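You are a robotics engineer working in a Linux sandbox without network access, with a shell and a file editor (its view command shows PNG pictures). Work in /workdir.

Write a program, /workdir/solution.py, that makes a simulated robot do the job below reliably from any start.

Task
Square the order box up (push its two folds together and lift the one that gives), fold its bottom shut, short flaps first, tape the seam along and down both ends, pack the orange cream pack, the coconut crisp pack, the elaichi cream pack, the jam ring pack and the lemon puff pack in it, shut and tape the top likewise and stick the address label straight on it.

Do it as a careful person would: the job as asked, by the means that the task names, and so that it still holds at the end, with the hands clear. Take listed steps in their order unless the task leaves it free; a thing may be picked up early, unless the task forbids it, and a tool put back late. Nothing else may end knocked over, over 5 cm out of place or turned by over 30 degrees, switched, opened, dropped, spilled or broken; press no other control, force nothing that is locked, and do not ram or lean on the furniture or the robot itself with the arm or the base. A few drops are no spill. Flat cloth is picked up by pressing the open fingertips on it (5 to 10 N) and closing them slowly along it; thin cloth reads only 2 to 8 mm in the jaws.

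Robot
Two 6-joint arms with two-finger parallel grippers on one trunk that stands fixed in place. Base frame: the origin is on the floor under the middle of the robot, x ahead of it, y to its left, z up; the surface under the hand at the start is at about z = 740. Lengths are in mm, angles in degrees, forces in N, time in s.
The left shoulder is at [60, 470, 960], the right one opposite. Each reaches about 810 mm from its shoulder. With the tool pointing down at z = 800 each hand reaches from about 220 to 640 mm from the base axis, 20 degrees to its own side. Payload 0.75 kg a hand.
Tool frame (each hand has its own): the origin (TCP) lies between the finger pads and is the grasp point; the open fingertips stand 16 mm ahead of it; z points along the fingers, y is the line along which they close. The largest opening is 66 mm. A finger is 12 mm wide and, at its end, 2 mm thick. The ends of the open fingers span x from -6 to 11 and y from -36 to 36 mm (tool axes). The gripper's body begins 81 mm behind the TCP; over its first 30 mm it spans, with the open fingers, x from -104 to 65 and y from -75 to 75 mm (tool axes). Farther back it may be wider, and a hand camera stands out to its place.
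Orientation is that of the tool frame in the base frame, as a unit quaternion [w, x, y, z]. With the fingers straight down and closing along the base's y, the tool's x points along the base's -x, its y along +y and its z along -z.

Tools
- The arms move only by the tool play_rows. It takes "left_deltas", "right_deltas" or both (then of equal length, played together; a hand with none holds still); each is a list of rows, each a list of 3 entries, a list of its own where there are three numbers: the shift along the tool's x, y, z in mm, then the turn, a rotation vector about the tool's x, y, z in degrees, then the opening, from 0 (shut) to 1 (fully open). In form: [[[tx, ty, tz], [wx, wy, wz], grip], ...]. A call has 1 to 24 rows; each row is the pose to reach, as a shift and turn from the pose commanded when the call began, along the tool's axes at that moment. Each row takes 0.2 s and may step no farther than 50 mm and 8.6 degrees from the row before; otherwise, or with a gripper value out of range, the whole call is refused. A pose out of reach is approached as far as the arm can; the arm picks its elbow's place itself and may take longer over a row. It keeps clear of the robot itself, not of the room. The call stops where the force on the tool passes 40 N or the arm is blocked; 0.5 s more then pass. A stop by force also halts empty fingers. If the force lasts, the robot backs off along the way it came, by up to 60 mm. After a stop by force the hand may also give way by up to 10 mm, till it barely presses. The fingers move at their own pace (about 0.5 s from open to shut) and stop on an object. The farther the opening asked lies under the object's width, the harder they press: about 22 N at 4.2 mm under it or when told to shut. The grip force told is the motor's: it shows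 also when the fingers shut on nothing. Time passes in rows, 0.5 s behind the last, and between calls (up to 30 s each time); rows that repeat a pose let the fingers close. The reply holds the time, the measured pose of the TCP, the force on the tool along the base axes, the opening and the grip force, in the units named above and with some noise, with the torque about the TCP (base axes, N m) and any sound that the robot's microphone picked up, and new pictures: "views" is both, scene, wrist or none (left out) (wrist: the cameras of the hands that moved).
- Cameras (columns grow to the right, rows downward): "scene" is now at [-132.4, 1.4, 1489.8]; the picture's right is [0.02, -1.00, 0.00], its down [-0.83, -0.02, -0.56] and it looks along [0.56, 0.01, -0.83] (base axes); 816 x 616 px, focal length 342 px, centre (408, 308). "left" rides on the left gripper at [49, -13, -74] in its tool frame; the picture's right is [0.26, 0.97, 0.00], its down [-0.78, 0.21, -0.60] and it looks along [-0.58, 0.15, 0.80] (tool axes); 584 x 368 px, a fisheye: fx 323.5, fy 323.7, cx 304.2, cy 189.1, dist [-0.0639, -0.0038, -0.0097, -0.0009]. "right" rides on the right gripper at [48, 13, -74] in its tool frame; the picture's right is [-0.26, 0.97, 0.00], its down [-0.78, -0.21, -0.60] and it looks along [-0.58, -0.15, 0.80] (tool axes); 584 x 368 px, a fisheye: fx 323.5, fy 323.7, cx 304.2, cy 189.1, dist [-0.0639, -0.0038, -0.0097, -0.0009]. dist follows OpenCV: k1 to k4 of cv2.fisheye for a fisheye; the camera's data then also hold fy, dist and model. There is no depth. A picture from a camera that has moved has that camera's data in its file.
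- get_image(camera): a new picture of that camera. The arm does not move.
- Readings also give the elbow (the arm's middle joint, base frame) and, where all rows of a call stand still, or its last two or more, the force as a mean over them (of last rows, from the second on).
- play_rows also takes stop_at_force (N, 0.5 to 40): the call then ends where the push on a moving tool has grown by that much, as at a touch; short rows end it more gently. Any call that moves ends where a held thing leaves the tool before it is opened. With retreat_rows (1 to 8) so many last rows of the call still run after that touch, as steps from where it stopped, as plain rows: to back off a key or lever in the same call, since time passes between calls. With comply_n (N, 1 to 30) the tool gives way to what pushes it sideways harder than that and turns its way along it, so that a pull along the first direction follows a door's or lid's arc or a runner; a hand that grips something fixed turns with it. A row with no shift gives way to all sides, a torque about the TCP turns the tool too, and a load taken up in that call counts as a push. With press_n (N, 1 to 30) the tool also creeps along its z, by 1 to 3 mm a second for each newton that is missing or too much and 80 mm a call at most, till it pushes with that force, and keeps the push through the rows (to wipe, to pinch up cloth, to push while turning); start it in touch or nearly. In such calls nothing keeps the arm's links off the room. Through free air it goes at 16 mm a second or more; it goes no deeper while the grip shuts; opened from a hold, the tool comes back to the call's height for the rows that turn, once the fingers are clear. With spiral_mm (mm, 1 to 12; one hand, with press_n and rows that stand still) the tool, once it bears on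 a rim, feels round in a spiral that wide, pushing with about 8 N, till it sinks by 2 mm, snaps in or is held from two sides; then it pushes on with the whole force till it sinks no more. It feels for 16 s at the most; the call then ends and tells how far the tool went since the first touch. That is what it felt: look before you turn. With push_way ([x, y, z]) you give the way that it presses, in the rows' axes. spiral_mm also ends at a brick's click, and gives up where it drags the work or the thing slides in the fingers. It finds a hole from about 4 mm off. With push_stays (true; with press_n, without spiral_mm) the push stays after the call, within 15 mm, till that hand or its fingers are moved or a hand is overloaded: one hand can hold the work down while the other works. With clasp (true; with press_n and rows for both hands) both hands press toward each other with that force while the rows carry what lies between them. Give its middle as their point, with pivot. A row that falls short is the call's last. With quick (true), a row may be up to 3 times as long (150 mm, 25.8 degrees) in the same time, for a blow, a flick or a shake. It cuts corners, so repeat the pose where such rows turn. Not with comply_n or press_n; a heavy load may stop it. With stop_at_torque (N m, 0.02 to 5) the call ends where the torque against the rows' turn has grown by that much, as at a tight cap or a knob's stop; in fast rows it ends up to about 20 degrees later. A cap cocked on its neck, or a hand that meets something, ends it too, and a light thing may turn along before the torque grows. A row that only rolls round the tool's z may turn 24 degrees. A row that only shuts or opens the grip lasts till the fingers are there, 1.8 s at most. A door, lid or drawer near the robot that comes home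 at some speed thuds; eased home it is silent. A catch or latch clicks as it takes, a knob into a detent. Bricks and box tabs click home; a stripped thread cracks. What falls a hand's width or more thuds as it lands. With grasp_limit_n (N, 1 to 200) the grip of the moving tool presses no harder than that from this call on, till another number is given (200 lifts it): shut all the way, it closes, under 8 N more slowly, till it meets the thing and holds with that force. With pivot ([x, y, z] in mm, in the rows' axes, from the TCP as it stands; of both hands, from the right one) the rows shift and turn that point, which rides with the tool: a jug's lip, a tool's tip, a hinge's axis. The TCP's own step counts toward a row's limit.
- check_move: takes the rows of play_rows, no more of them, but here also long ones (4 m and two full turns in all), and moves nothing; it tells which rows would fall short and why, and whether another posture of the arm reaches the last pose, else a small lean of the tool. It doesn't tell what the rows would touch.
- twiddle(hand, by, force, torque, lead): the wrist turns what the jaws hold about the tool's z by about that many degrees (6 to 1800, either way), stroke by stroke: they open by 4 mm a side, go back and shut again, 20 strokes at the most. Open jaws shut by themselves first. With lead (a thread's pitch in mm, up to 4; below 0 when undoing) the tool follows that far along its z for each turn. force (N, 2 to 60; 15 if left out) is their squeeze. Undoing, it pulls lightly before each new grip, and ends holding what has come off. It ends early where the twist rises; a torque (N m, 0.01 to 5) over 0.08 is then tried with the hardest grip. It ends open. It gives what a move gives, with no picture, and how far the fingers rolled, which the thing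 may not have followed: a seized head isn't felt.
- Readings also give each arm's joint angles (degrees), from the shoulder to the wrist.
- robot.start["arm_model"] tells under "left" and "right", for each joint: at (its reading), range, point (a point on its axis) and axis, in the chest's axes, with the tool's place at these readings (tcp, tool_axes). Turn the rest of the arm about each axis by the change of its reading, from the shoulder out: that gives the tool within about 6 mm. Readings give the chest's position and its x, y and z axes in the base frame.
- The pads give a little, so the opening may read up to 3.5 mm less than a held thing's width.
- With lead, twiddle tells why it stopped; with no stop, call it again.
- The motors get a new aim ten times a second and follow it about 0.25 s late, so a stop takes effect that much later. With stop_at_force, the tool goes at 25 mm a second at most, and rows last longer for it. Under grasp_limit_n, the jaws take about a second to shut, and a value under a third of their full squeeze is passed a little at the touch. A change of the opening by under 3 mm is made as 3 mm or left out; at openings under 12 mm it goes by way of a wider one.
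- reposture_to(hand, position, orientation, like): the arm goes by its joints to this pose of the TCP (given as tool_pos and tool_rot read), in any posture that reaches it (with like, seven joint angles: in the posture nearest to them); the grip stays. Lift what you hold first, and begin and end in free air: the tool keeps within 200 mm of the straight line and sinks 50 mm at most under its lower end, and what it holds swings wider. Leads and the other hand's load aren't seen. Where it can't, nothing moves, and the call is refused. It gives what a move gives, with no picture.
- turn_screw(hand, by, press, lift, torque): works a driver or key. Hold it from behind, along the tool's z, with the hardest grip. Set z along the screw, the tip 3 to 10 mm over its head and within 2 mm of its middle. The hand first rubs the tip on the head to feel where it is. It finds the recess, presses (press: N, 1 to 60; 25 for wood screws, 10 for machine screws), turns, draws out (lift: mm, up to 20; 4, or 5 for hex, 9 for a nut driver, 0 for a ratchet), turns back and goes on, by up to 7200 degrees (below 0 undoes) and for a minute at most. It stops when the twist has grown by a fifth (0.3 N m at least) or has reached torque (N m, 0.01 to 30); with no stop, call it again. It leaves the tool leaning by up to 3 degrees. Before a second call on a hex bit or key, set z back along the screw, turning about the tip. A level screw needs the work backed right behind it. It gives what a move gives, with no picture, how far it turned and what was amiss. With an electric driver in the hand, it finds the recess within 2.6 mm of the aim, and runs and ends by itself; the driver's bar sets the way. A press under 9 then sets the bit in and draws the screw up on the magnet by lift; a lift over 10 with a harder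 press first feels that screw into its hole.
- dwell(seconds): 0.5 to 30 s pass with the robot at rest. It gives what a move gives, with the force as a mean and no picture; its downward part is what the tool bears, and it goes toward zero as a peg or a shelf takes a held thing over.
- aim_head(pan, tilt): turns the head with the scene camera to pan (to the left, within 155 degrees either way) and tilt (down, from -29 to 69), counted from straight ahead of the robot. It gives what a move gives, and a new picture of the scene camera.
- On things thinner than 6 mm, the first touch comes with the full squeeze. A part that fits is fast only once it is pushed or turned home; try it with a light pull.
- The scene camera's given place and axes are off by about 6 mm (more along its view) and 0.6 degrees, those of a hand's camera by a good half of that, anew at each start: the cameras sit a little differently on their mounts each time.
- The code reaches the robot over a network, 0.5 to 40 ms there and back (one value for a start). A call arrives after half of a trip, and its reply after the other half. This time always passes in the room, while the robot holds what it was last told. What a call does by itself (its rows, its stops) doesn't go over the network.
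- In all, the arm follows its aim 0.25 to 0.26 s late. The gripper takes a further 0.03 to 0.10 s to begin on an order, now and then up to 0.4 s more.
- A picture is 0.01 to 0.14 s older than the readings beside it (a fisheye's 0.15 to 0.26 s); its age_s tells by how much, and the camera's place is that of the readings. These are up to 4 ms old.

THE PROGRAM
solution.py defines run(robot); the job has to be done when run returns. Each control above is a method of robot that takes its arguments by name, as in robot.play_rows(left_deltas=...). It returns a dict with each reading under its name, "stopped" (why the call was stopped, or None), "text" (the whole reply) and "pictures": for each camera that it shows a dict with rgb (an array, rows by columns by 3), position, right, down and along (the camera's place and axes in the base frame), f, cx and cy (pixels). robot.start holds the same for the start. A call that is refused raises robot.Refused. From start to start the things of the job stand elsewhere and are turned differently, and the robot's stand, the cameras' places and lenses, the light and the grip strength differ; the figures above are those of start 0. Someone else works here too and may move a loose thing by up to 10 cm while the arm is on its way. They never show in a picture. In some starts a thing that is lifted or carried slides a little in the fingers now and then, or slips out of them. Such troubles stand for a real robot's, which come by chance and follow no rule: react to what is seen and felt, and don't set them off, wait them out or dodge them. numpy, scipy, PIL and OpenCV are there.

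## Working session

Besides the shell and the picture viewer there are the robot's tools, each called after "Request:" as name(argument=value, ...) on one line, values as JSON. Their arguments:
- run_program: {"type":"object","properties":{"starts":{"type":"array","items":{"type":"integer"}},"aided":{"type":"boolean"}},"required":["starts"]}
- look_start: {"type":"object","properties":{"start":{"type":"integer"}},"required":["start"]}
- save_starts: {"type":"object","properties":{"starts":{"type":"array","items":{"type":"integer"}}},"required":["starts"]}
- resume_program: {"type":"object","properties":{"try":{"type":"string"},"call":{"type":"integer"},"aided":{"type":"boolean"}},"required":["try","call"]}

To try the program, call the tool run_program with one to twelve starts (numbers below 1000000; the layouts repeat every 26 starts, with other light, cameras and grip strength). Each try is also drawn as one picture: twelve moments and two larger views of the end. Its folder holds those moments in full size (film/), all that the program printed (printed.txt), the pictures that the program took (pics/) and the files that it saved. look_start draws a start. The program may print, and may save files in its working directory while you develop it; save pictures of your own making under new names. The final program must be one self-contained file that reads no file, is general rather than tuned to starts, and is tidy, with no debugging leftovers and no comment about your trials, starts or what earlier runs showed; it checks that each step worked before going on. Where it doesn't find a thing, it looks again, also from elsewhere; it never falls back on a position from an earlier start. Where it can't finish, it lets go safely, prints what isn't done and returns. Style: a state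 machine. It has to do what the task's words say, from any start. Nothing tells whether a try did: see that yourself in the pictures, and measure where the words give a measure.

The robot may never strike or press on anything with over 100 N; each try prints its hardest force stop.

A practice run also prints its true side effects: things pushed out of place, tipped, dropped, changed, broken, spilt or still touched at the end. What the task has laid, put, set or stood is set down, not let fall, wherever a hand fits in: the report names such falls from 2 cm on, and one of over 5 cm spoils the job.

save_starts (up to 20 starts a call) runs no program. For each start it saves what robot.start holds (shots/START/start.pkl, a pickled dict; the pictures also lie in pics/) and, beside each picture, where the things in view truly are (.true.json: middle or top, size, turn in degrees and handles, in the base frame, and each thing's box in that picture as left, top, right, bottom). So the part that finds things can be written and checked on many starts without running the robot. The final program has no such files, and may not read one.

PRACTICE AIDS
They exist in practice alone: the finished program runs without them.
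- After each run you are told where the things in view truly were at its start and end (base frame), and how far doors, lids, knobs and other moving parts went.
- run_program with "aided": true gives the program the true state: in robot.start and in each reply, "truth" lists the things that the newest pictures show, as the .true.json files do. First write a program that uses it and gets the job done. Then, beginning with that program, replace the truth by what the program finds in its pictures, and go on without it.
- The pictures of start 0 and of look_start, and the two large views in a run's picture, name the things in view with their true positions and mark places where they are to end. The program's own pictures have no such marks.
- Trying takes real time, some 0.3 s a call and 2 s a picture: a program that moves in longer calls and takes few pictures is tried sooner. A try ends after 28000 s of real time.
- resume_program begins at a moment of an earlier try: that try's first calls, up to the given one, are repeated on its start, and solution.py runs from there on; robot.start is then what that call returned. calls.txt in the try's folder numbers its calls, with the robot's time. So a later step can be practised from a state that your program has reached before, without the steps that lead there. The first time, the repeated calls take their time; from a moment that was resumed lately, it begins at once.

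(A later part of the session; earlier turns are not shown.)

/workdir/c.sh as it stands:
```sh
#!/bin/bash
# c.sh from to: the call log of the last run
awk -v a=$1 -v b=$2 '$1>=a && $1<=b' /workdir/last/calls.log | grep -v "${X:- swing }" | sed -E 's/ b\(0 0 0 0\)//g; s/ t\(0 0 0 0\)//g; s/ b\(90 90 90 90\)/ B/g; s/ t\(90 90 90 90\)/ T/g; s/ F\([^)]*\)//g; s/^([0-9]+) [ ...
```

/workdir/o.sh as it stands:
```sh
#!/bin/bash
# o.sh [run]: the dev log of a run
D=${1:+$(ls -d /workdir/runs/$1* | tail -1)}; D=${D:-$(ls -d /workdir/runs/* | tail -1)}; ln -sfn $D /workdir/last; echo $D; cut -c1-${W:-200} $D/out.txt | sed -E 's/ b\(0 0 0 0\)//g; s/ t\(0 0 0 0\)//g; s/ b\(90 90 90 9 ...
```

```bash
cd /workdir; for s in 0 13 17; do echo "--- $s"; grep -E "^==|!!|END" runs/094_start$s/out.txt | cut -c1-210 | tail -22; done
```

```text
--- 0
  !! at pack:2149/take_pack:2183
  !! 635 pack: the coconut crisp pack is not in the jaws
== 640 pack try2 t=984 real=1012 [379.4 37.2 yaw90.4 r0 s90 b(90 90 90 90) t(0 0 0 0)]
  !! at pack:2149/take_pack:2183
  !! 667 pack: the coconut crisp pack is not in the jaws
== 672 pack try3 t=1018 real=1038 [379.4 37.2 yaw90.4 r0 s90 b(90 90 90 90) t(0 0 0 0)]
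  !! at pack:2149/take_pack:2183
  !! 699 pack: the coconut crisp pack is not in the jaws
== 704 pack try4 t=1052 real=1063 [379.4 37.2 yaw90.4 r0 s90 b(90 90 90 90) t(0 0 0 0)]
  !! at pack:2149/take_pack:2183
  !! 731 pack: the coconut crisp pack is not in the jaws
== 736 pack try5 t=1086 real=1085 [379.4 37.2 yaw90.4 r0 s90 b(90 90 90 90) t(0 0 0 0)]
  !! at pack:2149/take_pack:2183
  !! 760 pack: the coconut crisp pack is not in the jaws
== 765 pack try6 t=1117 real=1109 [379.4 37.2 yaw90.4 r0 s90 b(90 90 90 90) t(0 0 0 0)]
  !! at pack:2149/take_pack:2183
  !! 789 pack: the coconut crisp pack is not in the jaws
== 794 pack try7 t=1148 real=1129 [379.4 37.2 yaw90.4 r0 s90 b(90 90 90 90) t(0 0 0 0)]
  !! at pack:2149/take_pack:2183
  !! 818 pack: the coconut crisp pack is not in the jaws
  !! 829 Not done: pack the coconut crisp pack, pack the elaichi cream pack, pack the jam ring pack, pack the lemon puff pack, shut and tape its top, stick the label on straight, put the tape gun back
END 829 t=1184 real=1150
--- 13
  !! at pack:2149/take_pack:2183
  !! 525 pack: the coconut crisp pack is not in the jaws
== 530 pack try2 t=854 real=890 [390.4 37.2 yaw90.4 r0 s90 b(90 90 90 90) t(0 0 0 0)]
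  !! at pack:2149/take_pack:2183
  !! 554 pack: the coconut crisp pack is not in the jaws
== 559 pack try3 t=885 real=913 [390.4 37.2 yaw90.4 r0 s90 b(90 90 90 90) t(0 0 0 0)]
  !! at pack:2149/take_pack:2183
  !! 583 pack: the coconut crisp pack is not in the jaws
== 588 pack try4 t=916 real=936 [390.4 37.2 yaw90.4 r0 s90 b(90 90 90 90) t(0 0 0 0)]
  !! at pack:2149/take_pack:2183
  !! 612 pack: the coconut crisp pack is not in the jaws
== 617 pack try5 t=946 real=958 [390.4 37.2 yaw90.4 r0 s90 b(90 90 90 90) t(0 0 0 0)]
  !! at pack:2149/take_pack:2183
  !! 641 pack: the coconut crisp pack is not in the jaws
== 646 pack try6 t=977 real=983 [390.4 37.2 yaw90.4 r0 s90 b(90 90 90 90) t(0 0 0 0)]
  !! at pack:2149/take_pack:2183
  !! 670 pack: the coconut crisp pack is not in the jaws
== 675 pack try7 t=1009 real=1005 [390.4 37.2 yaw90.4 r0 s90 b(90 90 90 90) t(0 0 0 0)]
  !! at pack:2149/take_pack:2183
  !! 699 pack: the coconut crisp pack is not in the jaws
  !! 710 Not done: pack the coconut crisp pack, pack the elaichi cream pack, pack the jam ring pack, pack the lemon puff pack, shut and tape its top, stick the label on straight, put the tape gun back
END 710 t=1045 real=1028
--- 17
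  !! at pack:2149/take_pack:2183
  !! 654 pack: the coconut crisp pack is not in the jaws
== 659 pack try2 t=1018 real=1018 [381.2 38.9 yaw91.4 r0 s90 b(90 90 90 90) t(0 0 0 0)]
  !! at pack:2149/take_pack:2183
  !! 683 pack: the coconut crisp pack is not in the jaws
== 688 pack try3 t=1050 real=1038 [381.2 38.9 yaw91.4 r0 s90 b(90 90 90 90) t(0 0 0 0)]
  !! at pack:2149/take_pack:2183
  !! 712 pack: the coconut crisp pack is not in the jaws
== 717 pack try4 t=1081 real=1061 [381.2 38.9 yaw91.4 r0 s90 b(90 90 90 90) t(0 0 0 0)]
  !! at pack:2149/take_pack:2183
  !! 741 pack: the coconut crisp pack is not in the jaws
== 746 pack try5 t=1114 real=1085 [381.2 38.9 yaw91.4 r0 s90 b(90 90 90 90) t(0 0 0 0)]
  !! at pack:2149/take_pack:2183
  !! 770 pack: the coconut crisp pack is not in the jaws
== 775 pack try6 t=1146 real=1105 [381.2 38.9 yaw91.4 r0 s90 b(90 90 90 90) t(0 0 0 0)]
  !! at pack:2149/take_pack:2183
  !! 799 pack: the coconut crisp pack is not in the jaws
== 804 pack try7 t=1178 real=1125 [381.2 38.9 yaw91.4 r0 s90 b(90 90 90 90) t(0 0 0 0)]
  !! at pack:2149/take_pack:2183
  !! 828 pack: the coconut crisp pack is not in the jaws
  !! 839 Not done: pack the coconut crisp pack, pack the elaichi cream pack, pack the jam ring pack, pack the lemon puff pack, shut and tape its top, stick the label on straight, put the tape gun back
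END 839 t=1216 real=1148
```

```bash
cd /workdir; ./o.sh 094_start13 | grep -n -A30 "pack try0" | head -50; ./c.sh 470 556 | cut -c1-260
```

```text
475 approach:1492 look scene
476 pack:2155 L(394 -10 844) lag(4 0 0) push(-3 4 2) o46   [391.5 34.9 yaw91.3 r0 s92 B t(0 0 1 0)]
477 pack:2156 L(392 -9 794) lag(2 1 0) push(0 0 0) o46   [391.5 34.9 yaw91.3 r0 s92 B t(0 0 1 0)]
478 pack:2160 L(391 -8 793) lag(1 2 -1) push(0 0 0) o53   [391.5 34.9 yaw91.3 r0 s92 B t(0 0 1 0)]
479 pack:2161 L(390 -10 843) lag(0 0 -1) push(-1 2 2) o53   [391.5 34.9 yaw91.3 r0 s92 B t(0 0 1 0)]
480 pack:2162 L(389 29 1010) lag(-1 -1 2) push(0 1 -1) o53   [391.5 34.9 yaw91.2 r0 s92 B t(0 0 1 0)]
482 seek:1412 look scene
485 see_pack:1459 look scene
486 take_pack:2173 L(388 29 1014) lag(-1 -1 6) push(1 -2 -4) o57   [391.5 34.9 yaw91.2 r0 s92 B t(0 0 1 0)]
492 come_to_pack:2206 look left
493 come_to_pack:2211 L(414 421 832) lag(-1 0 0) push(0 0 0) o57   [391.6 34.8 yaw91.3 r0 s92 B t(0 0 1 0)]
495 confirm:1481 look left
496 withdraw:1388 L(413 421 830) lag(-2 0 -2) push(-1 0 4) o66   [391.6 34.8 yaw91.3 r0 s92 B t(0 0 1 0)]
497 lift_off:409 L(415 429 1013) lag(0 -1 0) push(-1 1 1) o66   [391.6 34.8 yaw91.2 r0 s92 B t(0 0 1 0)]
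500 withdraw:1388 R(258 -519 1100) lag(2 0 2) push(-1 1 -3) o66   [390.4 37.2 yaw90.4 r0 s90 B]
503 seek:1412 look scene
506 see_pack:1459 look scene
509 peek:698 look left
513 peek:698 look left
514 take_pack:2173 L(379 431 1004) lag(0 -1 0) push(0 0 -1) o57   [391.6 34.8 yaw91.2 r0 s92 B t(0 0 1 0)]
518 come_to_pack:2206 look left
519 come_to_pack:2211 L(383 427 846) lag(-3 -1 2) push(5 0 -6) o57   [391.6 34.8 yaw91.3 r0 s92 B t(0 0 1 0)]
521 confirm:1481 look left
522 come_to_pack:2213 L(382 428 803) lag(-3 -1 0) push(3 0 -1) o57   [391.6 34.8 yaw91.3 r0 s92 B t(0 0 1 0)]
523 take_pack:2179 L(382 428 802) lag(-3 -1 0) push(2 0 0) o36   [391.6 34.8 yaw91.3 r0 s92 B t(0 0 1 0)]
524 take_pack:2181 L(382 428 802) lag(-4 -1 -1) push(2 0 1) o57   [391.6 34.8 yaw91.3 r0 s92 B t(0 0 1 0)]
525 take_pack:2182 L(388 428 1003) lag(3 0 -2) push(-7 1 6) o57   [391.6 34.8 yaw91.2 r0 s92 B t(0 0 1 0)]
526 withdraw:1388 L(389 428 1005) lag(3 0 0) push(-5 1 2) o66   [391.6 34.8 yaw91.2 r0 s92 B t(0 0 1 0)]
529 withdraw:1388 R(257 -520 1099) lag(0 0 1) push(1 0 -2) o66   [390.4 37.2 yaw90.4 r0 s90 B]
532 seek:1412 look scene
535 see_pack:1459 look scene
538 peek:698 look left
542 peek:698 look left
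543 take_pack:2173 L(375 431 1005) lag(0 -1 1) push(1 0 0) o57   [391.6 34.8 yaw91.2 r0 s92 B t(0 0 1 0)]
547 come_to_pack:2206 look left
548 come_to_pack:2211 L(382 429 856) lag(0 0 2) push(2 0 -4) o57   [391.6 34.8 yaw91.3 r0 s92 B t(0 0 1 0)]
550 confirm:1481 look left
551 come_to_pack:2213 L(382 429 812) lag(0 0 0) push(-1 0 2) o57   [391.6 34.8 yaw91.3 r0 s92 B t(0 0 1 0)]
552 take_pack:2179 L(381 429 811) lag(0 0 -1) push(-1 0 3) o36   [391.6 34.8 yaw91.3 r0 s92 B t(0 0 1 0)]
553 take_pack:2181 L(381 429 811) lag(0 0 -1) push(-2 0 4) o57   [391.6 34.8 yaw91.3 r0 s92 B t(0 0 1 0)]
554 take_pack:2182 L(380 429 1005) lag(-1 -1 0) push(2 1 1) o57   [391.6 34.8 yaw91.2 r0 s92 B t(0 0 1 0)]
555 withdraw:1388 L(380 429 1006) lag(-1 -1 1) push(2 0 -1) o66   [391.6 34.8 yaw91.2 r0 s92 B t(0 0 1 0)]
```

```bash
cd /workdir; cat tap.py
```

```text
"""development tap around the robot: log, pictures, truth, snapshots"""
import os,sys,pickle,builtins,time
os.environ.setdefault('OMP_NUM_THREADS','1')
from lib import *
np.set_printoptions(precision=1,suppress=True,linewidth=220)
_out=[None]
def say(*a):
    builtins.print(*a,file=_out[0] or sys.stdout,flush=True)
class Tap:
    def __init__(s,robot,n=0):
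        _out[0]=open('out.txt','w'); s.robot=robot; s.Refused=robot.Refused; s.start=robot.start; s.n=n; s.truth={}; s.now={}; s.log=open('log.pkl','wb'); s.take('start',{},robot.start)
    def take(s,name,k,r):
        if r.get('truth'): s.now={t['name'].replace('order box ',''):t for t in r['truth']}; s.truth.update(s.now)
        for c,d in (r.get('pictures') or {}).items():
            os.makedirs('p',exist_ok=True); cv2.imwrite(f'p/{s.n:03d}_{c}.png',d['rgb'][...,::-1])
        s.reply=r; s.t=r.get('time',getattr(s,'t',0) if 't' in s.__dict__ else 0)
        rr={a:b for a,b in r.items() if a not in('pictures','text')}; rr['pictures']={c:{a:b for a,b in d.items() if a!='rgb'} for c,d in (r.get('pictures') or {}).items()}
        pickle.dump(dict(n=s.n,name=name,k=k,r=rr),s.log); s.log.flush()
    def __getattr__(s,name):
        def f(**k):
            try: r=getattr(s.robot,name)(**k)
            except s.Refused as e: say('REFUSED',name,e,I(k.get('like',[]))); raise
            s.n+=1; s.take(name,k,r); return r
        return f
def readlog(run):
    f=open(f'/workdir/runs/{run}/log.pkl','rb'); L=[]
    while True:
        try: L.append(pickle.load(f))
        except EOFError: return L
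SHOWQ=[False]
def I(v): return '('+' '.join(str(int(round(x))) for x in v)+')'
def armstr(a):
    p,R=a.pose; return f'{a.name[0].upper()}{I(p)} lag{I(a.lag)} push{I(a.felt)} F{I(a.force)} o{a.opening:.0f}'+(f' q{I(a.q)}' if SHOWQ[0] else '')
def extra(r):
    return {k:v for k,v in r.items() if k not in('text','pictures','truth','time','stopped','taken','arm_model') and not k.startswith(('left_','right_','chest','head')) and 'joints allow' not in k and 'stops so' not in k} or ''
VERB=[True]
_calls=[None]
def note(*a):
    if _calls[0] is None: _calls[0]=open('calls.log','w')
    builtins.print(*a,file=_calls[0],flush=True)
def where():
    import traceback
    return '/'.join(f'{t.name}:{t.lineno}' for t in traceback.extract_stack() if t.filename.endswith('lib.py') and t.name not in('run','move','go','both','_play','call','travel','reach','swing','<listcomp>','grip'))[-70:]
JOB=[None]
def tbox(job):
    try:
        b,e=truth_box(job.body.robot.now,job.box); return (bs(b) if b else '')+(f' e{e:.0f}' if 5<e<99 else '')+(f" tilt{job.body.robot.now['order box']['tilt']:.0f}" if 'order box' in job.body.robot.now and b and b.roll==90 else '')
    except Exception as x: return 'box?'
def tthing(job,key):
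    for n,t in job.body.robot.now.items():
        if key in n and 'tray' not in n and 'feeder' not in n: return f"{I(t.get('centre') or t.get('middle') or t.get('top'))} yaw{t.get('yaw',0):.1f} tilt{t.get('tilt',0):.0f}"
    return '?'
def troller(job):
    """the true roller in the true box's frame (along, across, over the lid)"""
    try:
        T=job.body.robot.now; g=[t for n,t in T.items() if 'gun' in n][0]; b=truth_box(T,job.box)[0]; c=np.array(g['centre']); h=np.array(g['handles'][0])
        A=job.right.pose[1]@gun_in_hand(*job.gun_seat)[1]; want=unit(h-c); have=A@unit(vec(-93,-17.5,0)); A=turn(np.degrees(np.cross(have,want)))@A
        return 'TR'+I((c+A@ROLLER-b.lid)@turn(Z*b.yaw))+f' box({b.x:.0f} {b.y:.0f} {b.yaw:.0f})'
    except Exception as x: return 'TR?'
def tseat(job):
    try:
        g=[t for n,t in job.body.robot.now.items() if 'gun' in n][0]; c=np.array(g['centre']); h=np.array(g['handles'][0]); p,R=job.right.pose; A=R@gun_in_hand(35,0,0,0)[1]
        for _ in range(3): A=turn(np.degrees(np.cross(A@unit(vec(-93,-17.5,0)),unit(h-c))))@A
        u=(R.T@A)[:,0]; return I([np.degrees(np.arctan2(u[2],-u[0])),*(A.T@(c-p)-GUN_GRASP)])+f'tw{np.degrees(np.arcsin(u[1])):.0f}'
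    except Exception: return '?'
def save_job(job,state):
    t=job.body.robot; e=job.__dict__.pop('edges',None); job.body.robot=None; os.makedirs('snap',exist_ok=True)
    pickle.dump((job,state),open(f'snap/{t.n}.pkl','wb')); job.body.robot=t; job.edges=e
class Halt(BaseException): pass
UNTIL=[None]; MAXTROUBLE=[99]
STATES=[]
def _wrap():
    import lib,functools
    play,swing,look=Body._play,Body.swing,Body.look
    def _play(s,plans):
        try: play(s,plans)
        finally: note(s.robot.n,where(),' | '.join(armstr(a) for a in plans),(s.robot.reply['stopped'] or '')[:90],extra(s.robot.reply),(troller(JOB[0]) if JOB[0].right.holds=='gun' else tbox(JOB[0])) if JOB[0] and s.robot.now else '')
    def _swing(s,arm,q,*a,**k):
        try: swing(s,arm,q,*a,**k)
        finally: note(s.robot.n,where(),'swing',arm.name[0].upper()+I(arm.pose[0]),'q'+I(arm.q),(s.robot.reply['stopped'] or '')[:90],extra(s.robot.reply))
    def _look(s,arm=None):
        v=look(s,arm); v.n=s.robot.n; d={k:x for k,x in v.__dict__.items() if k not in('rgb','arm')}; d['name']=arm.name if arm else 'scene'; d['truth']=s.robot.now
        os.makedirs('p',exist_ok=True)
        if JOB[0]: d['box']=JOB[0].box
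        pickle.dump(d,open(f'p/{v.n:03d}_{d["name"]}.pkl','wb')); note(v.n,where(),'look',d['name'])
        return v
    Body._play,Body.swing,Body.look=_play,_swing,_look
    lib.print=lambda *a:(say('  !!',JOB[0].body.robot.n,*a),builtins.print(*a))
    def after(name,text):
        f=getattr(Job,name)
        @functools.wraps(f)
        def g(s,*a,**k):
            r=f(s,*a,**k); say('   ',s.body.robot.n,name,text(s,r,*a)); return r
        setattr(Job,name,g)
    fp=lib.fit_place
    def fit_place(view,shape,place,*a):
        r=fp(view,shape,place,*a)
        if JOB[0] and getattr(view,'arm',None) and not DRY[0]: say('     ',JOB[0].body.robot.n,'fit',shape[0][0],I(r[0].p),f'{r[0].yaw:.0f} share {r[1]:.2f} off',I((r[0].p-place.p)@place.axes))
        return r
    lib.fit_place=fit_place
    after('see_box',lambda s,r,*a:f'{bs(s.box)} c{s.edges.clarity(s.box):.2f} T{tbox(s)}' if not DRY[0] else '')
    after('see_flaps',lambda s,r,*a:f'{bs(s.box)} T{tbox(s)}')
    after('see_shear',lambda s,r,*a:f'{bs(s.box)}')
    after('see_gun',lambda s,r:f'{I(s.gun.p)} {s.gun.yaw:.1f} T{tthing(s,"gun")}')
    after('see_pack',lambda s,r,n:f'{n} {I(r.p)} {r.yaw:.1f} T{tthing(s,n)}')
    after('see_gun_in_hand',lambda s,r:f'seat{s.gun_seat} T{tseat(s)} {I((s.right.pose[0]+s.right.pose[1]@s.right.contact-s.box.lid)@turn(Z*s.box.yaw))} {troller(s)}')
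    after('gun_sag',lambda s,r,*a:f'{r:.0f} T{tseat(s)}')
    after('see_roller',lambda s,r:f'seat{s.gun_seat} T{tseat(s)} {I((s.right.pose[0]+s.right.pose[1]@s.right.contact-s.box.lid)@turn(Z*s.box.yaw))} {troller(s)}')
    after('roll_tape',lambda s,r,*a:f'{I(a[-1])} {r} rips {s.body.heard.count("rip")} {s.body.heard.count("snap")*"SNAP"} {armstr(s.right)} {troller(s)}')
    for name in Job.STATES if hasattr(Job,'STATES') else [n for n,f in vars(Job).items() if callable(f) and f.__code__.co_firstlineno>=Job.survey.__code__.co_firstlineno and f.__code__.co_argcount==1 and ('return self.' in __import__('inspect').getsource(f) or n=='return_gun') and not n.startswith('see_')]:
        def make(f,name):
            @functools.wraps(f)
            def g(s):
                key=(name,len(s.to_do)); s.tries[key]-=1; save_job(s,name); s.tries[key]+=1
                say(f'== {s.body.robot.n} {name} try{s.attempt} t={s.body.robot.t:.0f} real={time.time()-T0:.0f}',tbox(s) if s.body.robot.now else '')
                if UNTIL[0] and UNTIL[0](s,name): raise Halt
                try: return f(s)
                except Trouble as e:
                    import traceback
                    say('  !! at','/'.join(f'{t.name}:{t.lineno}' for t in traceback.extract_tb(e.__traceback__) if t.filename.endswith('lib.py')))
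                    MAXTROUBLE[0]-=1
                    if MAXTROUBLE[0]<0: say('  !!',s.body.robot.n,e); raise Halt
                    raise
            return g
        setattr(Job,name,make(getattr(Job,name),name)); STATES.append(name)
DRY=[False]; T0=time.time()
_wrap()
def dev(robot,run=None,n=0,until=None,troubles=99,state=None,before=None):
    """runs the job, from a snapshot if one is named"""
    if run:
        job,name=pickle.load(open(f'/workdir/runs/{run}/snap/{n}.pkl','rb')); job.body.robot=Tap(robot,n)
    else: job,name=Job(Tap(robot)),None
    if not hasattr(job,'bare'): job.bare=[up_first_end, onto_seam, along_seam, down_last_end]
    JOB[0]=job; MAXTROUBLE[0]=troubles
    UNTIL[0]=(lambda s,name:name==until) if isinstance(until,str) else until
    name=state or name
    try:
        if before: before(job)
        job.run(name and getattr(job,name))
    except Halt:
        say('HALT',job.body.robot.n)
        if not DRY[0]: job.body.look()
    except Exception:
        import traceback; say(traceback.format_exc()[-1500:])
    say('END',job.body.robot.n,f't={job.body.robot.t:.0f} real={time.time()-T0:.0f}')
    return job
def loadview(f):
    f=f[:-4] if f[-4]=='.' else f
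    v=View.__new__(View); v.__dict__.update(pickle.load(open(f+'.pkl','rb'))); v.rgb=cv2.imread(f+'.png')[...,::-1].copy(); v.arm=None; return v
def angles(b):
    T=b.robot.now
    say('   ANG',' '.join(f"{''.join(w[0] for w in n.split())}={t['now']:.3g}" for n,t in sorted(T.items()) if 'now' in t),'| box',*[T.get('order box',{}).get(k) for k in('centre','yaw','tilt')])
def tell(b,*names):
    for n,t in b.robot.now.items():
        if any(k in n for k in names): say('   T',n,{k:v for k,v in t.items() if k not in('name','box','moves','shut_open')})
def save(f,im): cv2.imwrite(f,np.ascontiguousarray(im[...,::-1]))
def tip(p,R,g=None,f=None): return (p-TIP*R[:,2],R,g,f)
def lookpose(arm,target,direction,dist,up=Z):
    s=-arm.side; cam=vec(48.5,13*s,-74); al=unit([-0.58,-0.15*s,0.8]); dn=unit([-0.78,-0.21*s,-0.6])
    R=frame(direction,up)@frame(al,dn).T
    return np.array(target)-unit(direction)*dist-R@cam,R
def best(arm,p,R):
    qs=[q for q in postures(arm.shoulder,p,R) if joint_room(q)>4]
    if not qs: raise Trouble(f'no posture {p}')
    return max(qs,key=lambda q:q[4])
def ortho(v,o,ex,ey,xr,yr,s=2.0,grid=20):
    xs=np.arange(xr[0],xr[1],1/s); ys=np.arange(yr[0],yr[1],1/s)
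    u=v.pixel(o+xs[None,:,None]*ex+ys[:,None,None]*ey).astype(np.float32); im=cv2.remap(v.rgb,u[...,0],u[...,1],cv2.INTER_CUBIC)
    if grid:
        gx=range(int(np.ceil(xr[0]/grid))*grid,int(xr[1]),grid); gy=range(int(np.ceil(yr[0]/grid))*grid,int(yr[1]),grid)
        for x in gx:
            for y in gy: cv2.circle(im,(int((x-xr[0])*s),int((y-yr[0])*s)),1,(0,255,255),-1)
            if x%(2*grid)==0: cv2.putText(im,str(x),(int((x-xr[0])*s)-8,10),0,0.35,(0,255,255),1)
        for y in gy:
            if y%(2*grid)==0: cv2.putText(im,str(y),(0,int((y-yr[0])*s)+4),0,0.35,(0,255,255),1)
    return im
FRONT=[1]
def true_box(b,T=None):
    """centre and axes (length, width, height) of the squared box from the truth"""
    T=T or b.robot.now; P=[];Q=[]
    S={'front':vec(0,-1,0),'back':vec(0,1,0),'left':vec(1,0,0),'right':vec(-1,0,0)}
    for n,t in T.items():
        w=n.split(); c=t.get('centre') or t.get('middle')
        if n=='order box': w=['front','wall']
        if w[0] not in S or c is None: continue
        s=S[w[0]]; long=s[1]!=0; p=s*(92 if long else 132)
        if w[-1]=='flap':
            a=t['now']; u=Z*(1 if w[1]=='top' else -1); p=s*(90 if long else 130)+u*(53 if long else 49)+46*(u*cosd(a)-s*sind(a))+2*(s*cosd(a)+u*sind(a))
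        P.append(p); Q.append(c)
        if n=='order box' and len([m for m in T if 'wall' in m or 'flap' in m])<4 and abs(c[2]-795)<20 and t['tilt']<5:
            u=turn(Z*t['yaw'])[:,0]*FRONT[0]; P+=[p+X*100,p-X*100,p+Z*50]; Q+=[np.array(c)+u*100,np.array(c)-u*100,np.array(c)+Z*50]
    P=np.array(P); Q=np.array(Q,float); u,_,vt=np.linalg.svd((Q-Q.mean(0)).T@(P-P.mean(0))); R=u@np.diag([1,1,np.linalg.det(u@vt)])@vt
    p=Q.mean(0)-R@P.mean(0); return p,R,np.abs(P@R.T+p-Q).max()
def boxstr(b):
    T=b.robot.now
    try: p,R,e=true_box(b); s=f'box{I(p)} l{heading(R[:,0]):.0f}/{np.degrees(np.arcsin(R[2,0])):.0f} w/{np.degrees(np.arcsin(R[2,1])):.0f} h/{np.degrees(np.arcsin(R[2,2])):.0f} e{e:.0f}'
    except Exception as x: s='box?'
    return s+' '+' '.join(f"{''.join(w[0] for w in n.split())}={t['now']:.0f}" for n,t in sorted(T.items()) if 'now' in t and (abs(t['now'])>1.5) and n!='back wall')
def show(b,t='',*arms): say(b.robot.n,t,*[armstr(a) for a in arms],boxstr(b))
def truth_box(T,old=None):
    """Box record from a truth dict"""
    T={n.replace('order box ',''):t for n,t in T.items()}; N=('front','left','back','right')
    sh=[T[k]['now'] if k!='back wall' else 180-T[k]['now'] for k in('left wall','right wall','back wall') if k in T]
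    fl={e:tuple(T.get(f'{n} {e} flap',{}).get('now',getattr(old,e)[i] if old else 0) for i,n in enumerate(N)) for e in('bottom','top')}
    sh=sh[0] if sh else (old.shear if old else 90); best=None
    for roll in(0,90,180,270):
        m=Box(0,0,0,roll,sh,**fl); P=[];Q=[]
        for i,n in enumerate(N):
            for k,j in((f'{n} wall' if i else 'order box',i),(f'{n} bottom flap',4+2*i),(f'{n} top flap',5+2*i)):
                if k in T: P.append(m.panels[j].mean(0)); Q.append(T[k].get('centre') or T[k]['middle'])
        if len(P)<2: return None,99
        P=np.array(P); Q=np.array(Q,float); a=(P-P.mean(0))[:,:2]@[1,1j]; c=(Q-Q.mean(0))[:,:2]@[1,1j]; yaw=np.degrees(np.angle((c*a.conj()).sum()))
        R=turn(Z*yaw); t=Q.mean(0)-R@P.mean(0); e=np.abs(P@R.T+t*(1,1,0)-Q).max()
        if best is None or e<best[1]: best=(replace(m,x=t[0],y=t[1],yaw=yaw),e)
    return best
def bs(b): return f'[{b.x:.1f} {b.y:.1f} yaw{b.yaw:.1f} r{b.roll} s{b.shear:.0f} b{I(b.bottom)} t{I(b.top)}]' if b else 'None'
def draw_box(v,box,s=3,col=(0,255,255)):
    u=v.pixel(box.panels.reshape(-1,3)); a=np.maximum(u.min(0).astype(int)-15,0); c=u.max(0).astype(int)+15
    im=cv2.resize(v.rgb[a[1]:c[1],a[0]:c[0]],None,fx=s,fy=s,interpolation=cv2.INTER_CUBIC)
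    for p in (v.pixel(box.edges(v.p).mean(1))-a+.5)*s-.5: cv2.circle(im,tuple(np.rint(p).astype(int).tolist()),1,col,-1)
    return im
def sheet(ims,cols,h,f='/workdir/tmp/m.png',names=None):
    ims=[cv2.resize(i,(int(i.shape[1]*h/i.shape[0]),h),interpolation=cv2.INTER_AREA) for i in ims]; w=max(i.shape[1] for i in ims); out=np.zeros((h*((len(ims)-1)//cols+1),w*cols,3),np.uint8)
    for k,i in enumerate(ims):
        out[k//cols*h:k//cols*h+h,k%cols*w:k%cols*w+i.shape[1]]=i
        if names: cv2.putText(out,str(names[k]),(k%cols*w+2,k//cols*h+12),0,.45,(255,255,0),1)
    save(f,out)
def view010(s):
    L=readlog(f'010_start{s}'); e=[e for e in L if e['n']==2][0]['r']; d=dict(e['pictures']['scene']); d['rgb']=cv2.imread(f'/workdir/runs/010_start{s}/p/002_scene.png')[...,::-1].copy()
    v=View(d); v.truth={t['name']:t for t in e['truth']}; return v
def view010(s):
    d=pickle.load(open(f'/workdir/runs/010_start{s}/p/002_scene.pkl','rb')); d['rgb']=cv2.imread(f'/workdir/runs/010_start{s}/p/002_scene.png')[...,::-1].copy()
    v=View(d); v.arm=None; v.truth={t['name']:t for t in pickle.load(open(f'/workdir/runs/010_start{s}/log.pkl','rb'))[-1]['r']['truth']}; return v
def tgun(job):
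    for n,t in job.body.robot.now.items():
        if 'gun' in n: return f"T{I(t['centre'])} h{I(t['handles'][0])} yaw{heading(np.subtract(t['centre'],t['handles'][0])):.0f} tilt{t.get('tilt')}"
    return 'T?'
def _wrap2():
    import lib
    ff=lib.fit_fallen_gun; lib._ff=ff
    def g(views,spot):
        p,R=ff(views,spot)
        if JOB[0]: say('   ',JOB[0].body.robot.n,'fallen gun',I(p),'h',I(p+R@HANDLE),f'yaw{heading(R[:,0]):.0f} tilt{np.degrees(np.arccos(R[2,2])):.0f}',tgun(JOB[0]))
        return p,R
    gp=Job.come_to_gun
    def gp2(s,*a):
        h=gp(s,*a); say('    pinch',h and (I(h.spot),h.side,h.slant,h.tilt,I(s.right.goal_q))); return h
    Job.come_to_gun=gp2
    lib.fit_fallen_gun=g
    fg=lib.find_gun
    def h(view,*a):
        r=fg(view,*a); say('   ',JOB[0].body.robot.n,'find_gun',r and f'{I(r.p)} {r.yaw:.0f}',tgun(JOB[0])) if JOB[0] and not DRY[0] else 0; return r
    lib.find_gun=h
    fl=lib.find_label
    def k(view,*a):
        r=fl(view,*a); say('   ',JOB[0].body.robot.n,'find_label',r and f'{I(r.p)} {r.yaw:.1f}','T'+tthing(JOB[0],'label')) if JOB[0] and not DRY[0] else 0; return r
    lib.find_label=k
    bs_=Job.see_pack_closely
    def m(s,what,*a):
        r=bs_(s,what,*a); say('   ',s.body.robot.n,'closely',what,I(r.p),f'{r.yaw:.0f}','T'+tthing(s,what)); return r
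    Job.see_pack_closely=m
_wrap2()
def inject(robot,chance,limit=1):
    """dev only: lets the held thing fall now and then. chance: {(holds, name in stack): probability a call}"""
    import traceback
    rnd=np.random.default_rng(int(os.getcwd().split('/')[-1].replace('_start',''))); left={k:limit for k in chance}
    swing,play=Body.swing,Body._play
    def due(arm):
        K=[t.name for t in traceback.extract_stack()]
        for k,p in chance.items():
            if arm.holds==k[0] and k[1] in K and left[k] and arm.opening>(12 if k[0]=='gun' else 39) and rnd.uniform()<p: left[k]-=1; return True
    def drop(s,arm):
        g=arm.grip; rows=[[[0,0,0],[0,0,0],v] for v in (min(1,(arm.opening+6)/66),)*3+(g,)*4]
        s.call('play_rows',**{arm.name+'_deltas':rows}); say('  !! DROP',s.robot.n,arm.holds,I(arm.pose[0]),where()); raise Trouble('dropped on purpose')
    def _swing(s,arm,q,*a,**k):
        if due(arm): swing(s,arm,arm.goal_q+(q-arm.goal_q)*rnd.uniform(.1,1)); drop(s,arm)
        swing(s,arm,q,*a,**k)
    def _play(s,plans):
        arm=next(iter(plans))
        if len(plans)==1 and arm.holds=='pack' and due(arm): play(s,{arm:plans[arm][:1+rnd.integers(len(plans[arm]))]}); drop(s,arm)
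        play(s,plans)
    Body.swing,Body._play=_swing,_play
    return rnd,left
```

```bash
cd /workdir; for s in 13 0 17; do echo "--- $s"; grep -A42 -m1 "pack try0" runs/094_start$s/out.txt | grep -v see_box | cut -c1-170; done; grep -h "closely" runs/09[2-4]*/out.txt | cut -c1-140 | awk '{print}' | grep -v coconut | head -30
```

```text
--- 13
== 450 pack try0 t=756 real=818 [390.4 37.2 yaw90.4 r0 s90 b(90 90 90 90) t(0 0 0 0)]
    455 see_pack orange cream pack (352 414 764) 90.0 T(363 413 766) yaw-91.0 tilt0
      460 fit orange (351 416 764) 89 share 0.62 off (6 1 0)
      463 fit orange (351 414 764) 88 share 0.40 off (-2 -1 0)
== 480 pack try0 t=798 real=850 [391.5 34.9 yaw91.2 r0 s92 b(90 90 90 90) t(0 0 1 0)]
    485 see_pack coconut crisp pack (419 419 764) 87.0 T(427 417 766) yaw-94.0 tilt0
      492 fit white (415 416 764) 86 share 0.45 off (4 0 0)
      495 fit white (380 425 764) 92 share 0.10 off (6 35 0)
  !! at pack:2149/take_pack:2174/come_to_pack:2212/confirm:1483
  !! 495 pack: the coconut crisp pack has been moved
== 501 pack try1 t=823 real=870 [390.4 37.2 yaw90.4 r0 s90 b(90 90 90 90) t(0 0 0 0)]
    506 see_pack coconut crisp pack (390 426 764) 86.8 T(398 425 766) yaw-94.0 tilt0
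      513 fit white (392 425 764) 82 share 0.35 off (12 -1 0)
      513 fit white (386 426 764) 86 share 0.53 off (1 0 0)
    513 closely coconut crisp pack (386 426 777) 86 T(398 425 766) yaw-94.0 tilt0
      518 fit white (386 440 777) 86 share 0.38 off (16 -1 0)
      521 fit white (384 441 777) 89 share 0.18 off (1 2 0)
  !! at pack:2149/take_pack:2183
  !! 525 pack: the coconut crisp pack is not in the jaws
== 530 pack try2 t=854 real=890 [390.4 37.2 yaw90.4 r0 s90 b(90 90 90 90) t(0 0 0 0)]
    535 see_pack coconut crisp pack (386 426 764) 86.8 T(395 425 766) yaw-93.0 tilt0
      542 fit white (393 425 764) 78 share 0.28 off (13 -3 0)
      542 fit white (382 426 764) 87 share 0.59 off (1 0 0)
    542 closely coconut crisp pack (382 427 786) 87 T(395 425 766) yaw-93.0 tilt0
      547 fit white (382 449 786) 87 share 0.35 off (23 -1 0)
      550 fit white (380 451 786) 90 share 0.19 off (2 2 0)
  !! at pack:2149/take_pack:2183
  !! 554 pack: the coconut crisp pack is not in the jaws
== 559 pack try3 t=885 real=913 [390.4 37.2 yaw90.4 r0 s90 b(90 90 90 90) t(0 0 0 0)]
    564 see_pack coconut crisp pack (387 426 764) 87.0 T(395 425 766) yaw-93.0 tilt0
      571 fit white (390 425 764) 81 share 0.33 off (12 0 0)
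      571 fit white (383 425 764) 87 share 0.60 off (0 0 0)
    571 closely coconut crisp pack (382 426 780) 87 T(395 425 766) yaw-93.0 tilt0
      576 fit white (383 442 780) 87 share 0.38 off (17 -1 0)
      579 fit white (380 445 780) 90 share 0.16 off (3 3 0)
  !! at pack:2149/take_pack:2183
  !! 583 pack: the coconut crisp pack is not in the jaws
--- 0
== 559 pack try0 t=886 real=931 [378.4 37.2 yaw90.4 r0 s90 b(90 90 90 90) t(0 0 0 0)]
    564 see_pack orange cream pack (375 399 764) 87.5 T(373 400 766) yaw-94.0 tilt0
      569 fit orange (371 396 764) 86 share 0.66 off (1 0 0)
      572 fit orange (372 400 764) 85 share 0.43 off (4 -1 0)
== 589 pack try0 t=928 real=968 [380.0 35.3 yaw90.9 r0 s92 b(90 90 90 90) t(0 0 1 0)]
    594 see_pack coconut crisp pack (442 401 764) 83.2 T(437 400 766) yaw-97.0 tilt0
      602 fit white (435 398 764) 83 share 0.47 off (4 0 0)
      605 fit white (401 400 764) 88 share 0.24 off (-2 34 0)
  !! at pack:2149/take_pack:2174/come_to_pack:2212/confirm:1483
  !! 605 pack: the coconut crisp pack has been moved
== 611 pack try1 t=953 real=989 [379.4 37.2 yaw90.4 r0 s90 b(90 90 90 90) t(0 0 0 0)]
    616 see_pack coconut crisp pack (411 403 764) 85.5 T(407 402 766) yaw-96.0 tilt0
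      623 fit white (412 398 764) 79 share 0.38 off (2 2 0)
      623 fit white (406 402 764) 84 share 0.60 off (0 2 0)
    623 closely coconut crisp pack (405 401 779) 84 T(407 402 766) yaw-96.0 tilt0
      628 fit white (407 418 779) 84 share 0.40 off (15 -1 0)
      631 fit white (407 419 779) 85 share 0.20 off (2 0 0)
  !! at pack:2149/take_pack:2183
  !! 635 pack: the coconut crisp pack is not in the jaws
== 640 pack try2 t=984 real=1012 [379.4 37.2 yaw90.4 r0 s90 b(90 90 90 90) t(0 0 0 0)]
    645 see_pack coconut crisp pack (410 403 764) 85.2 T(406 402 766) yaw-96.0 tilt0
      652 fit white (409 402 764) 84 share 0.42 off (3 1 0)
      652 fit white (405 402 764) 84 share 0.60 off (3 2 0)
    652 closely coconut crisp pack (405 403 773) 84 T(406 402 766) yaw-96.0 tilt0
      657 fit white (405 410 773) 84 share 0.44 off (9 0 0)
      660 fit white (405 413 773) 86 share 0.23 off (3 0 0)
  !! at pack:2149/take_pack:2183
  !! 667 pack: the coconut crisp pack is not in the jaws
== 672 pack try3 t=1018 real=1038 [379.4 37.2 yaw90.4 r0 s90 b(90 90 90 90) t(0 0 0 0)]
    677 see_pack coconut crisp pack (409 403 764) 84.8 T(405 402 766) yaw-96.0 tilt0
      684 fit white (408 401 764) 83 share 0.40 off (3 0 0)
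      684 fit white (404 402 764) 84 share 0.62 off (0 2 0)
    684 closely coconut crisp pack (404 402 774) 84 T(405 402 766) yaw-96.0 tilt0
      689 fit white (405 412 774) 84 share 0.43 off (8 -1 0)
      692 fit white (405 413 774) 85 share 0.23 off (1 0 0)
  !! at pack:2149/take_pack:2183
  !! 699 pack: the coconut crisp pack is not in the jaws
--- 17
== 575 pack try0 t=913 real=931 [381.2 38.9 yaw91.4 r0 s90 b(90 90 90 90) t(0 0 0 0)]
    580 see_pack orange cream pack (350 400 764) 91.2 T(351 402 766) yaw-90.0 tilt0
      585 fit orange (348 394 764) 90 share 0.65 off (0 3 0)
      588 fit orange (349 399 764) 88 share 0.38 off (5 -1 0)
== 605 pack try0 t=956 real=972 [381.9 37.0 yaw92.0 r0 s92 b(90 90 90 90) t(0 0 1 0)]
    610 see_pack coconut crisp pack (417 406 764) 87.0 T(415 408 766) yaw-93.0 tilt0
      617 fit white (412 401 764) 87 share 0.47 off (4 1 0)
      620 fit white (413 404 764) 86 share 0.23 off (3 -1 0)
  !! at pack:2149/take_pack:2186/go:398/move:379/_play:393
  !! 625 pack: stopped in row 3 (left hand): the held thing left the tool
== 630 pack try1 t=986 real=993 [381.2 38.9 yaw91.4 r0 s90 b(90 90 90 90) t(0 0 0 0)]
    635 see_pack coconut crisp pack (415 408 764) 86.0 T(414 408 766) yaw-94.0 tilt0
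      642 fit white (418 405 764) 80 share 0.38 off (2 0 0)
      642 fit white (410 404 764) 86 share 0.64 off (0 1 0)
    642 closely coconut crisp pack (410 406 780) 86 T(414 408 766) yaw-94.0 tilt0
      647 fit white (412 421 780) 86 share 0.37 off (22 -3 0)
      650 fit white (412 423 780) 87 share 0.19 off (2 0 0)
  !! at pack:2149/take_pack:2183
  !! 654 pack: the coconut crisp pack is not in the jaws
== 659 pack try2 t=1018 real=1018 [381.2 38.9 yaw91.4 r0 s90 b(90 90 90 90) t(0 0 0 0)]
    664 see_pack coconut crisp pack (415 408 764) 86.0 T(413 408 766) yaw-94.0 tilt0
      671 fit white (415 404 764) 85 share 0.43 off (0 0 0)
      671 fit white (411 405 764) 85 share 0.61 off (2 1 0)
    671 closely coconut crisp pack (411 405 773) 85 T(413 408 766) yaw-94.0 tilt0
      676 fit white (411 414 773) 86 share 0.40 off (19 -1 0)
      679 fit white (411 415 773) 87 share 0.23 off (1 0 0)
  !! at pack:2149/take_pack:2183
  !! 683 pack: the coconut crisp pack is not in the jaws
== 688 pack try3 t=1050 real=1038 [381.2 38.9 yaw91.4 r0 s90 b(90 90 90 90) t(0 0 0 0)]
    693 see_pack coconut crisp pack (415 407 764) 85.5 T(413 408 766) yaw-94.0 tilt0
      700 fit white (417 403 764) 80 share 0.37 off (0 0 0)
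      700 fit white (410 405 764) 85 share 0.64 off (2 1 0)
    700 closely coconut crisp pack (410 405 779) 85 T(413 408 766) yaw-94.0 tilt0
      705 fit white (412 421 779) 86 share 0.34 off (29 -3 0)
      708 fit white (412 422 779) 87 share 0.18 off (1 1 0)
  !! at pack:2149/take_pack:2183
  !! 712 pack: the coconut crisp pack is not in the jaws
    732 closely orange cream pack (395 -9 775) 2 T(391 -9 769) yaw2.0 tilt0
    764 closely orange cream pack (393 -12 775) 2 T(392 -13 769) yaw2.0 tilt0
    798 closely orange cream pack (397 -13 773) 3 T(393 -12 769) yaw2.0 tilt0
    842 closely orange cream pack (397 -11 773) 2 T(393 -11 769) yaw0.0 tilt0
    886 closely orange cream pack (399 -11 773) 0 T(395 -11 769) yaw0.0 tilt0
    930 closely orange cream pack (400 -12 771) 1 T(396 -11 769) yaw0.0 tilt0
    485 closely orange cream pack (392 -9 773) 0 T(387 -11 769) yaw1.0 tilt0
    529 closely orange cream pack (394 -12 774) 2 T(389 -14 769) yaw1.0 tilt0
    573 closely orange cream pack (396 -11 776) 1 T(391 -14 769) yaw0.0 tilt0
    605 closely orange cream pack (396 -11 775) 0 T(392 -13 769) yaw0.0 tilt0
    649 closely orange cream pack (399 -11 775) 0 T(394 -14 769) yaw0.0 tilt0
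    683 closely orange cream pack (400 -13 771) 0 T(394 -15 769) yaw0.0 tilt0
    727 closely orange cream pack (401 -11 775) 0 T(396 -13 769) yaw0.0 tilt0
    489 closely orange cream pack (396 -9 771) 2 T(391 -10 769) yaw1.0 tilt0
    533 closely orange cream pack (396 -10 769) 2 T(391 -10 769) yaw1.0 tilt0
    577 closely orange cream pack (396 -10 773) 1 T(391 -11 769) yaw1.0 tilt0
    611 closely orange cream pack (397 -11 769) 0 T(393 -13 769) yaw0.0 tilt0
    655 closely orange cream pack (398 -8 772) 0 T(393 -10 769) yaw1.0 tilt0
    689 closely orange cream pack (398 -8 773) 0 T(394 -10 769) yaw1.0 tilt0
    721 closely orange cream pack (398 -9 770) 1 T(394 -9 769) yaw0.0 tilt0
    692 closely orange cream pack (393 -12 773) 2 T(392 -12 769) yaw2.0 tilt0
    737 closely orange cream pack (393 -14 773) 2 T(392 -13 769) yaw2.0 tilt0
    771 closely orange cream pack (392 -14 773) 2 T(392 -14 769) yaw1.0 tilt0
    815 closely orange cream pack (393 -13 773) 1 T(392 -12 769) yaw1.0 tilt0
    849 closely orange cream pack (393 -13 773) 0 T(392 -12 769) yaw1.0 tilt0
    881 closely orange cream pack (390 -12 774) 2 T(393 -11 769) yaw3.0 tilt0
    915 closely orange cream pack (395 -14 771) 3 T(393 -13 769) yaw2.0 tilt0
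    529 closely orange cream pack (400 -6 773) 2 T(400 -5 769) yaw2.0 tilt0
    563 closely orange cream pack (401 -4 773) 0 T(401 -3 769) yaw1.0 tilt0
    597 closely orange cream pack (402 -5 768) 0 T(402 -3 769) yaw1.0 tilt0
```

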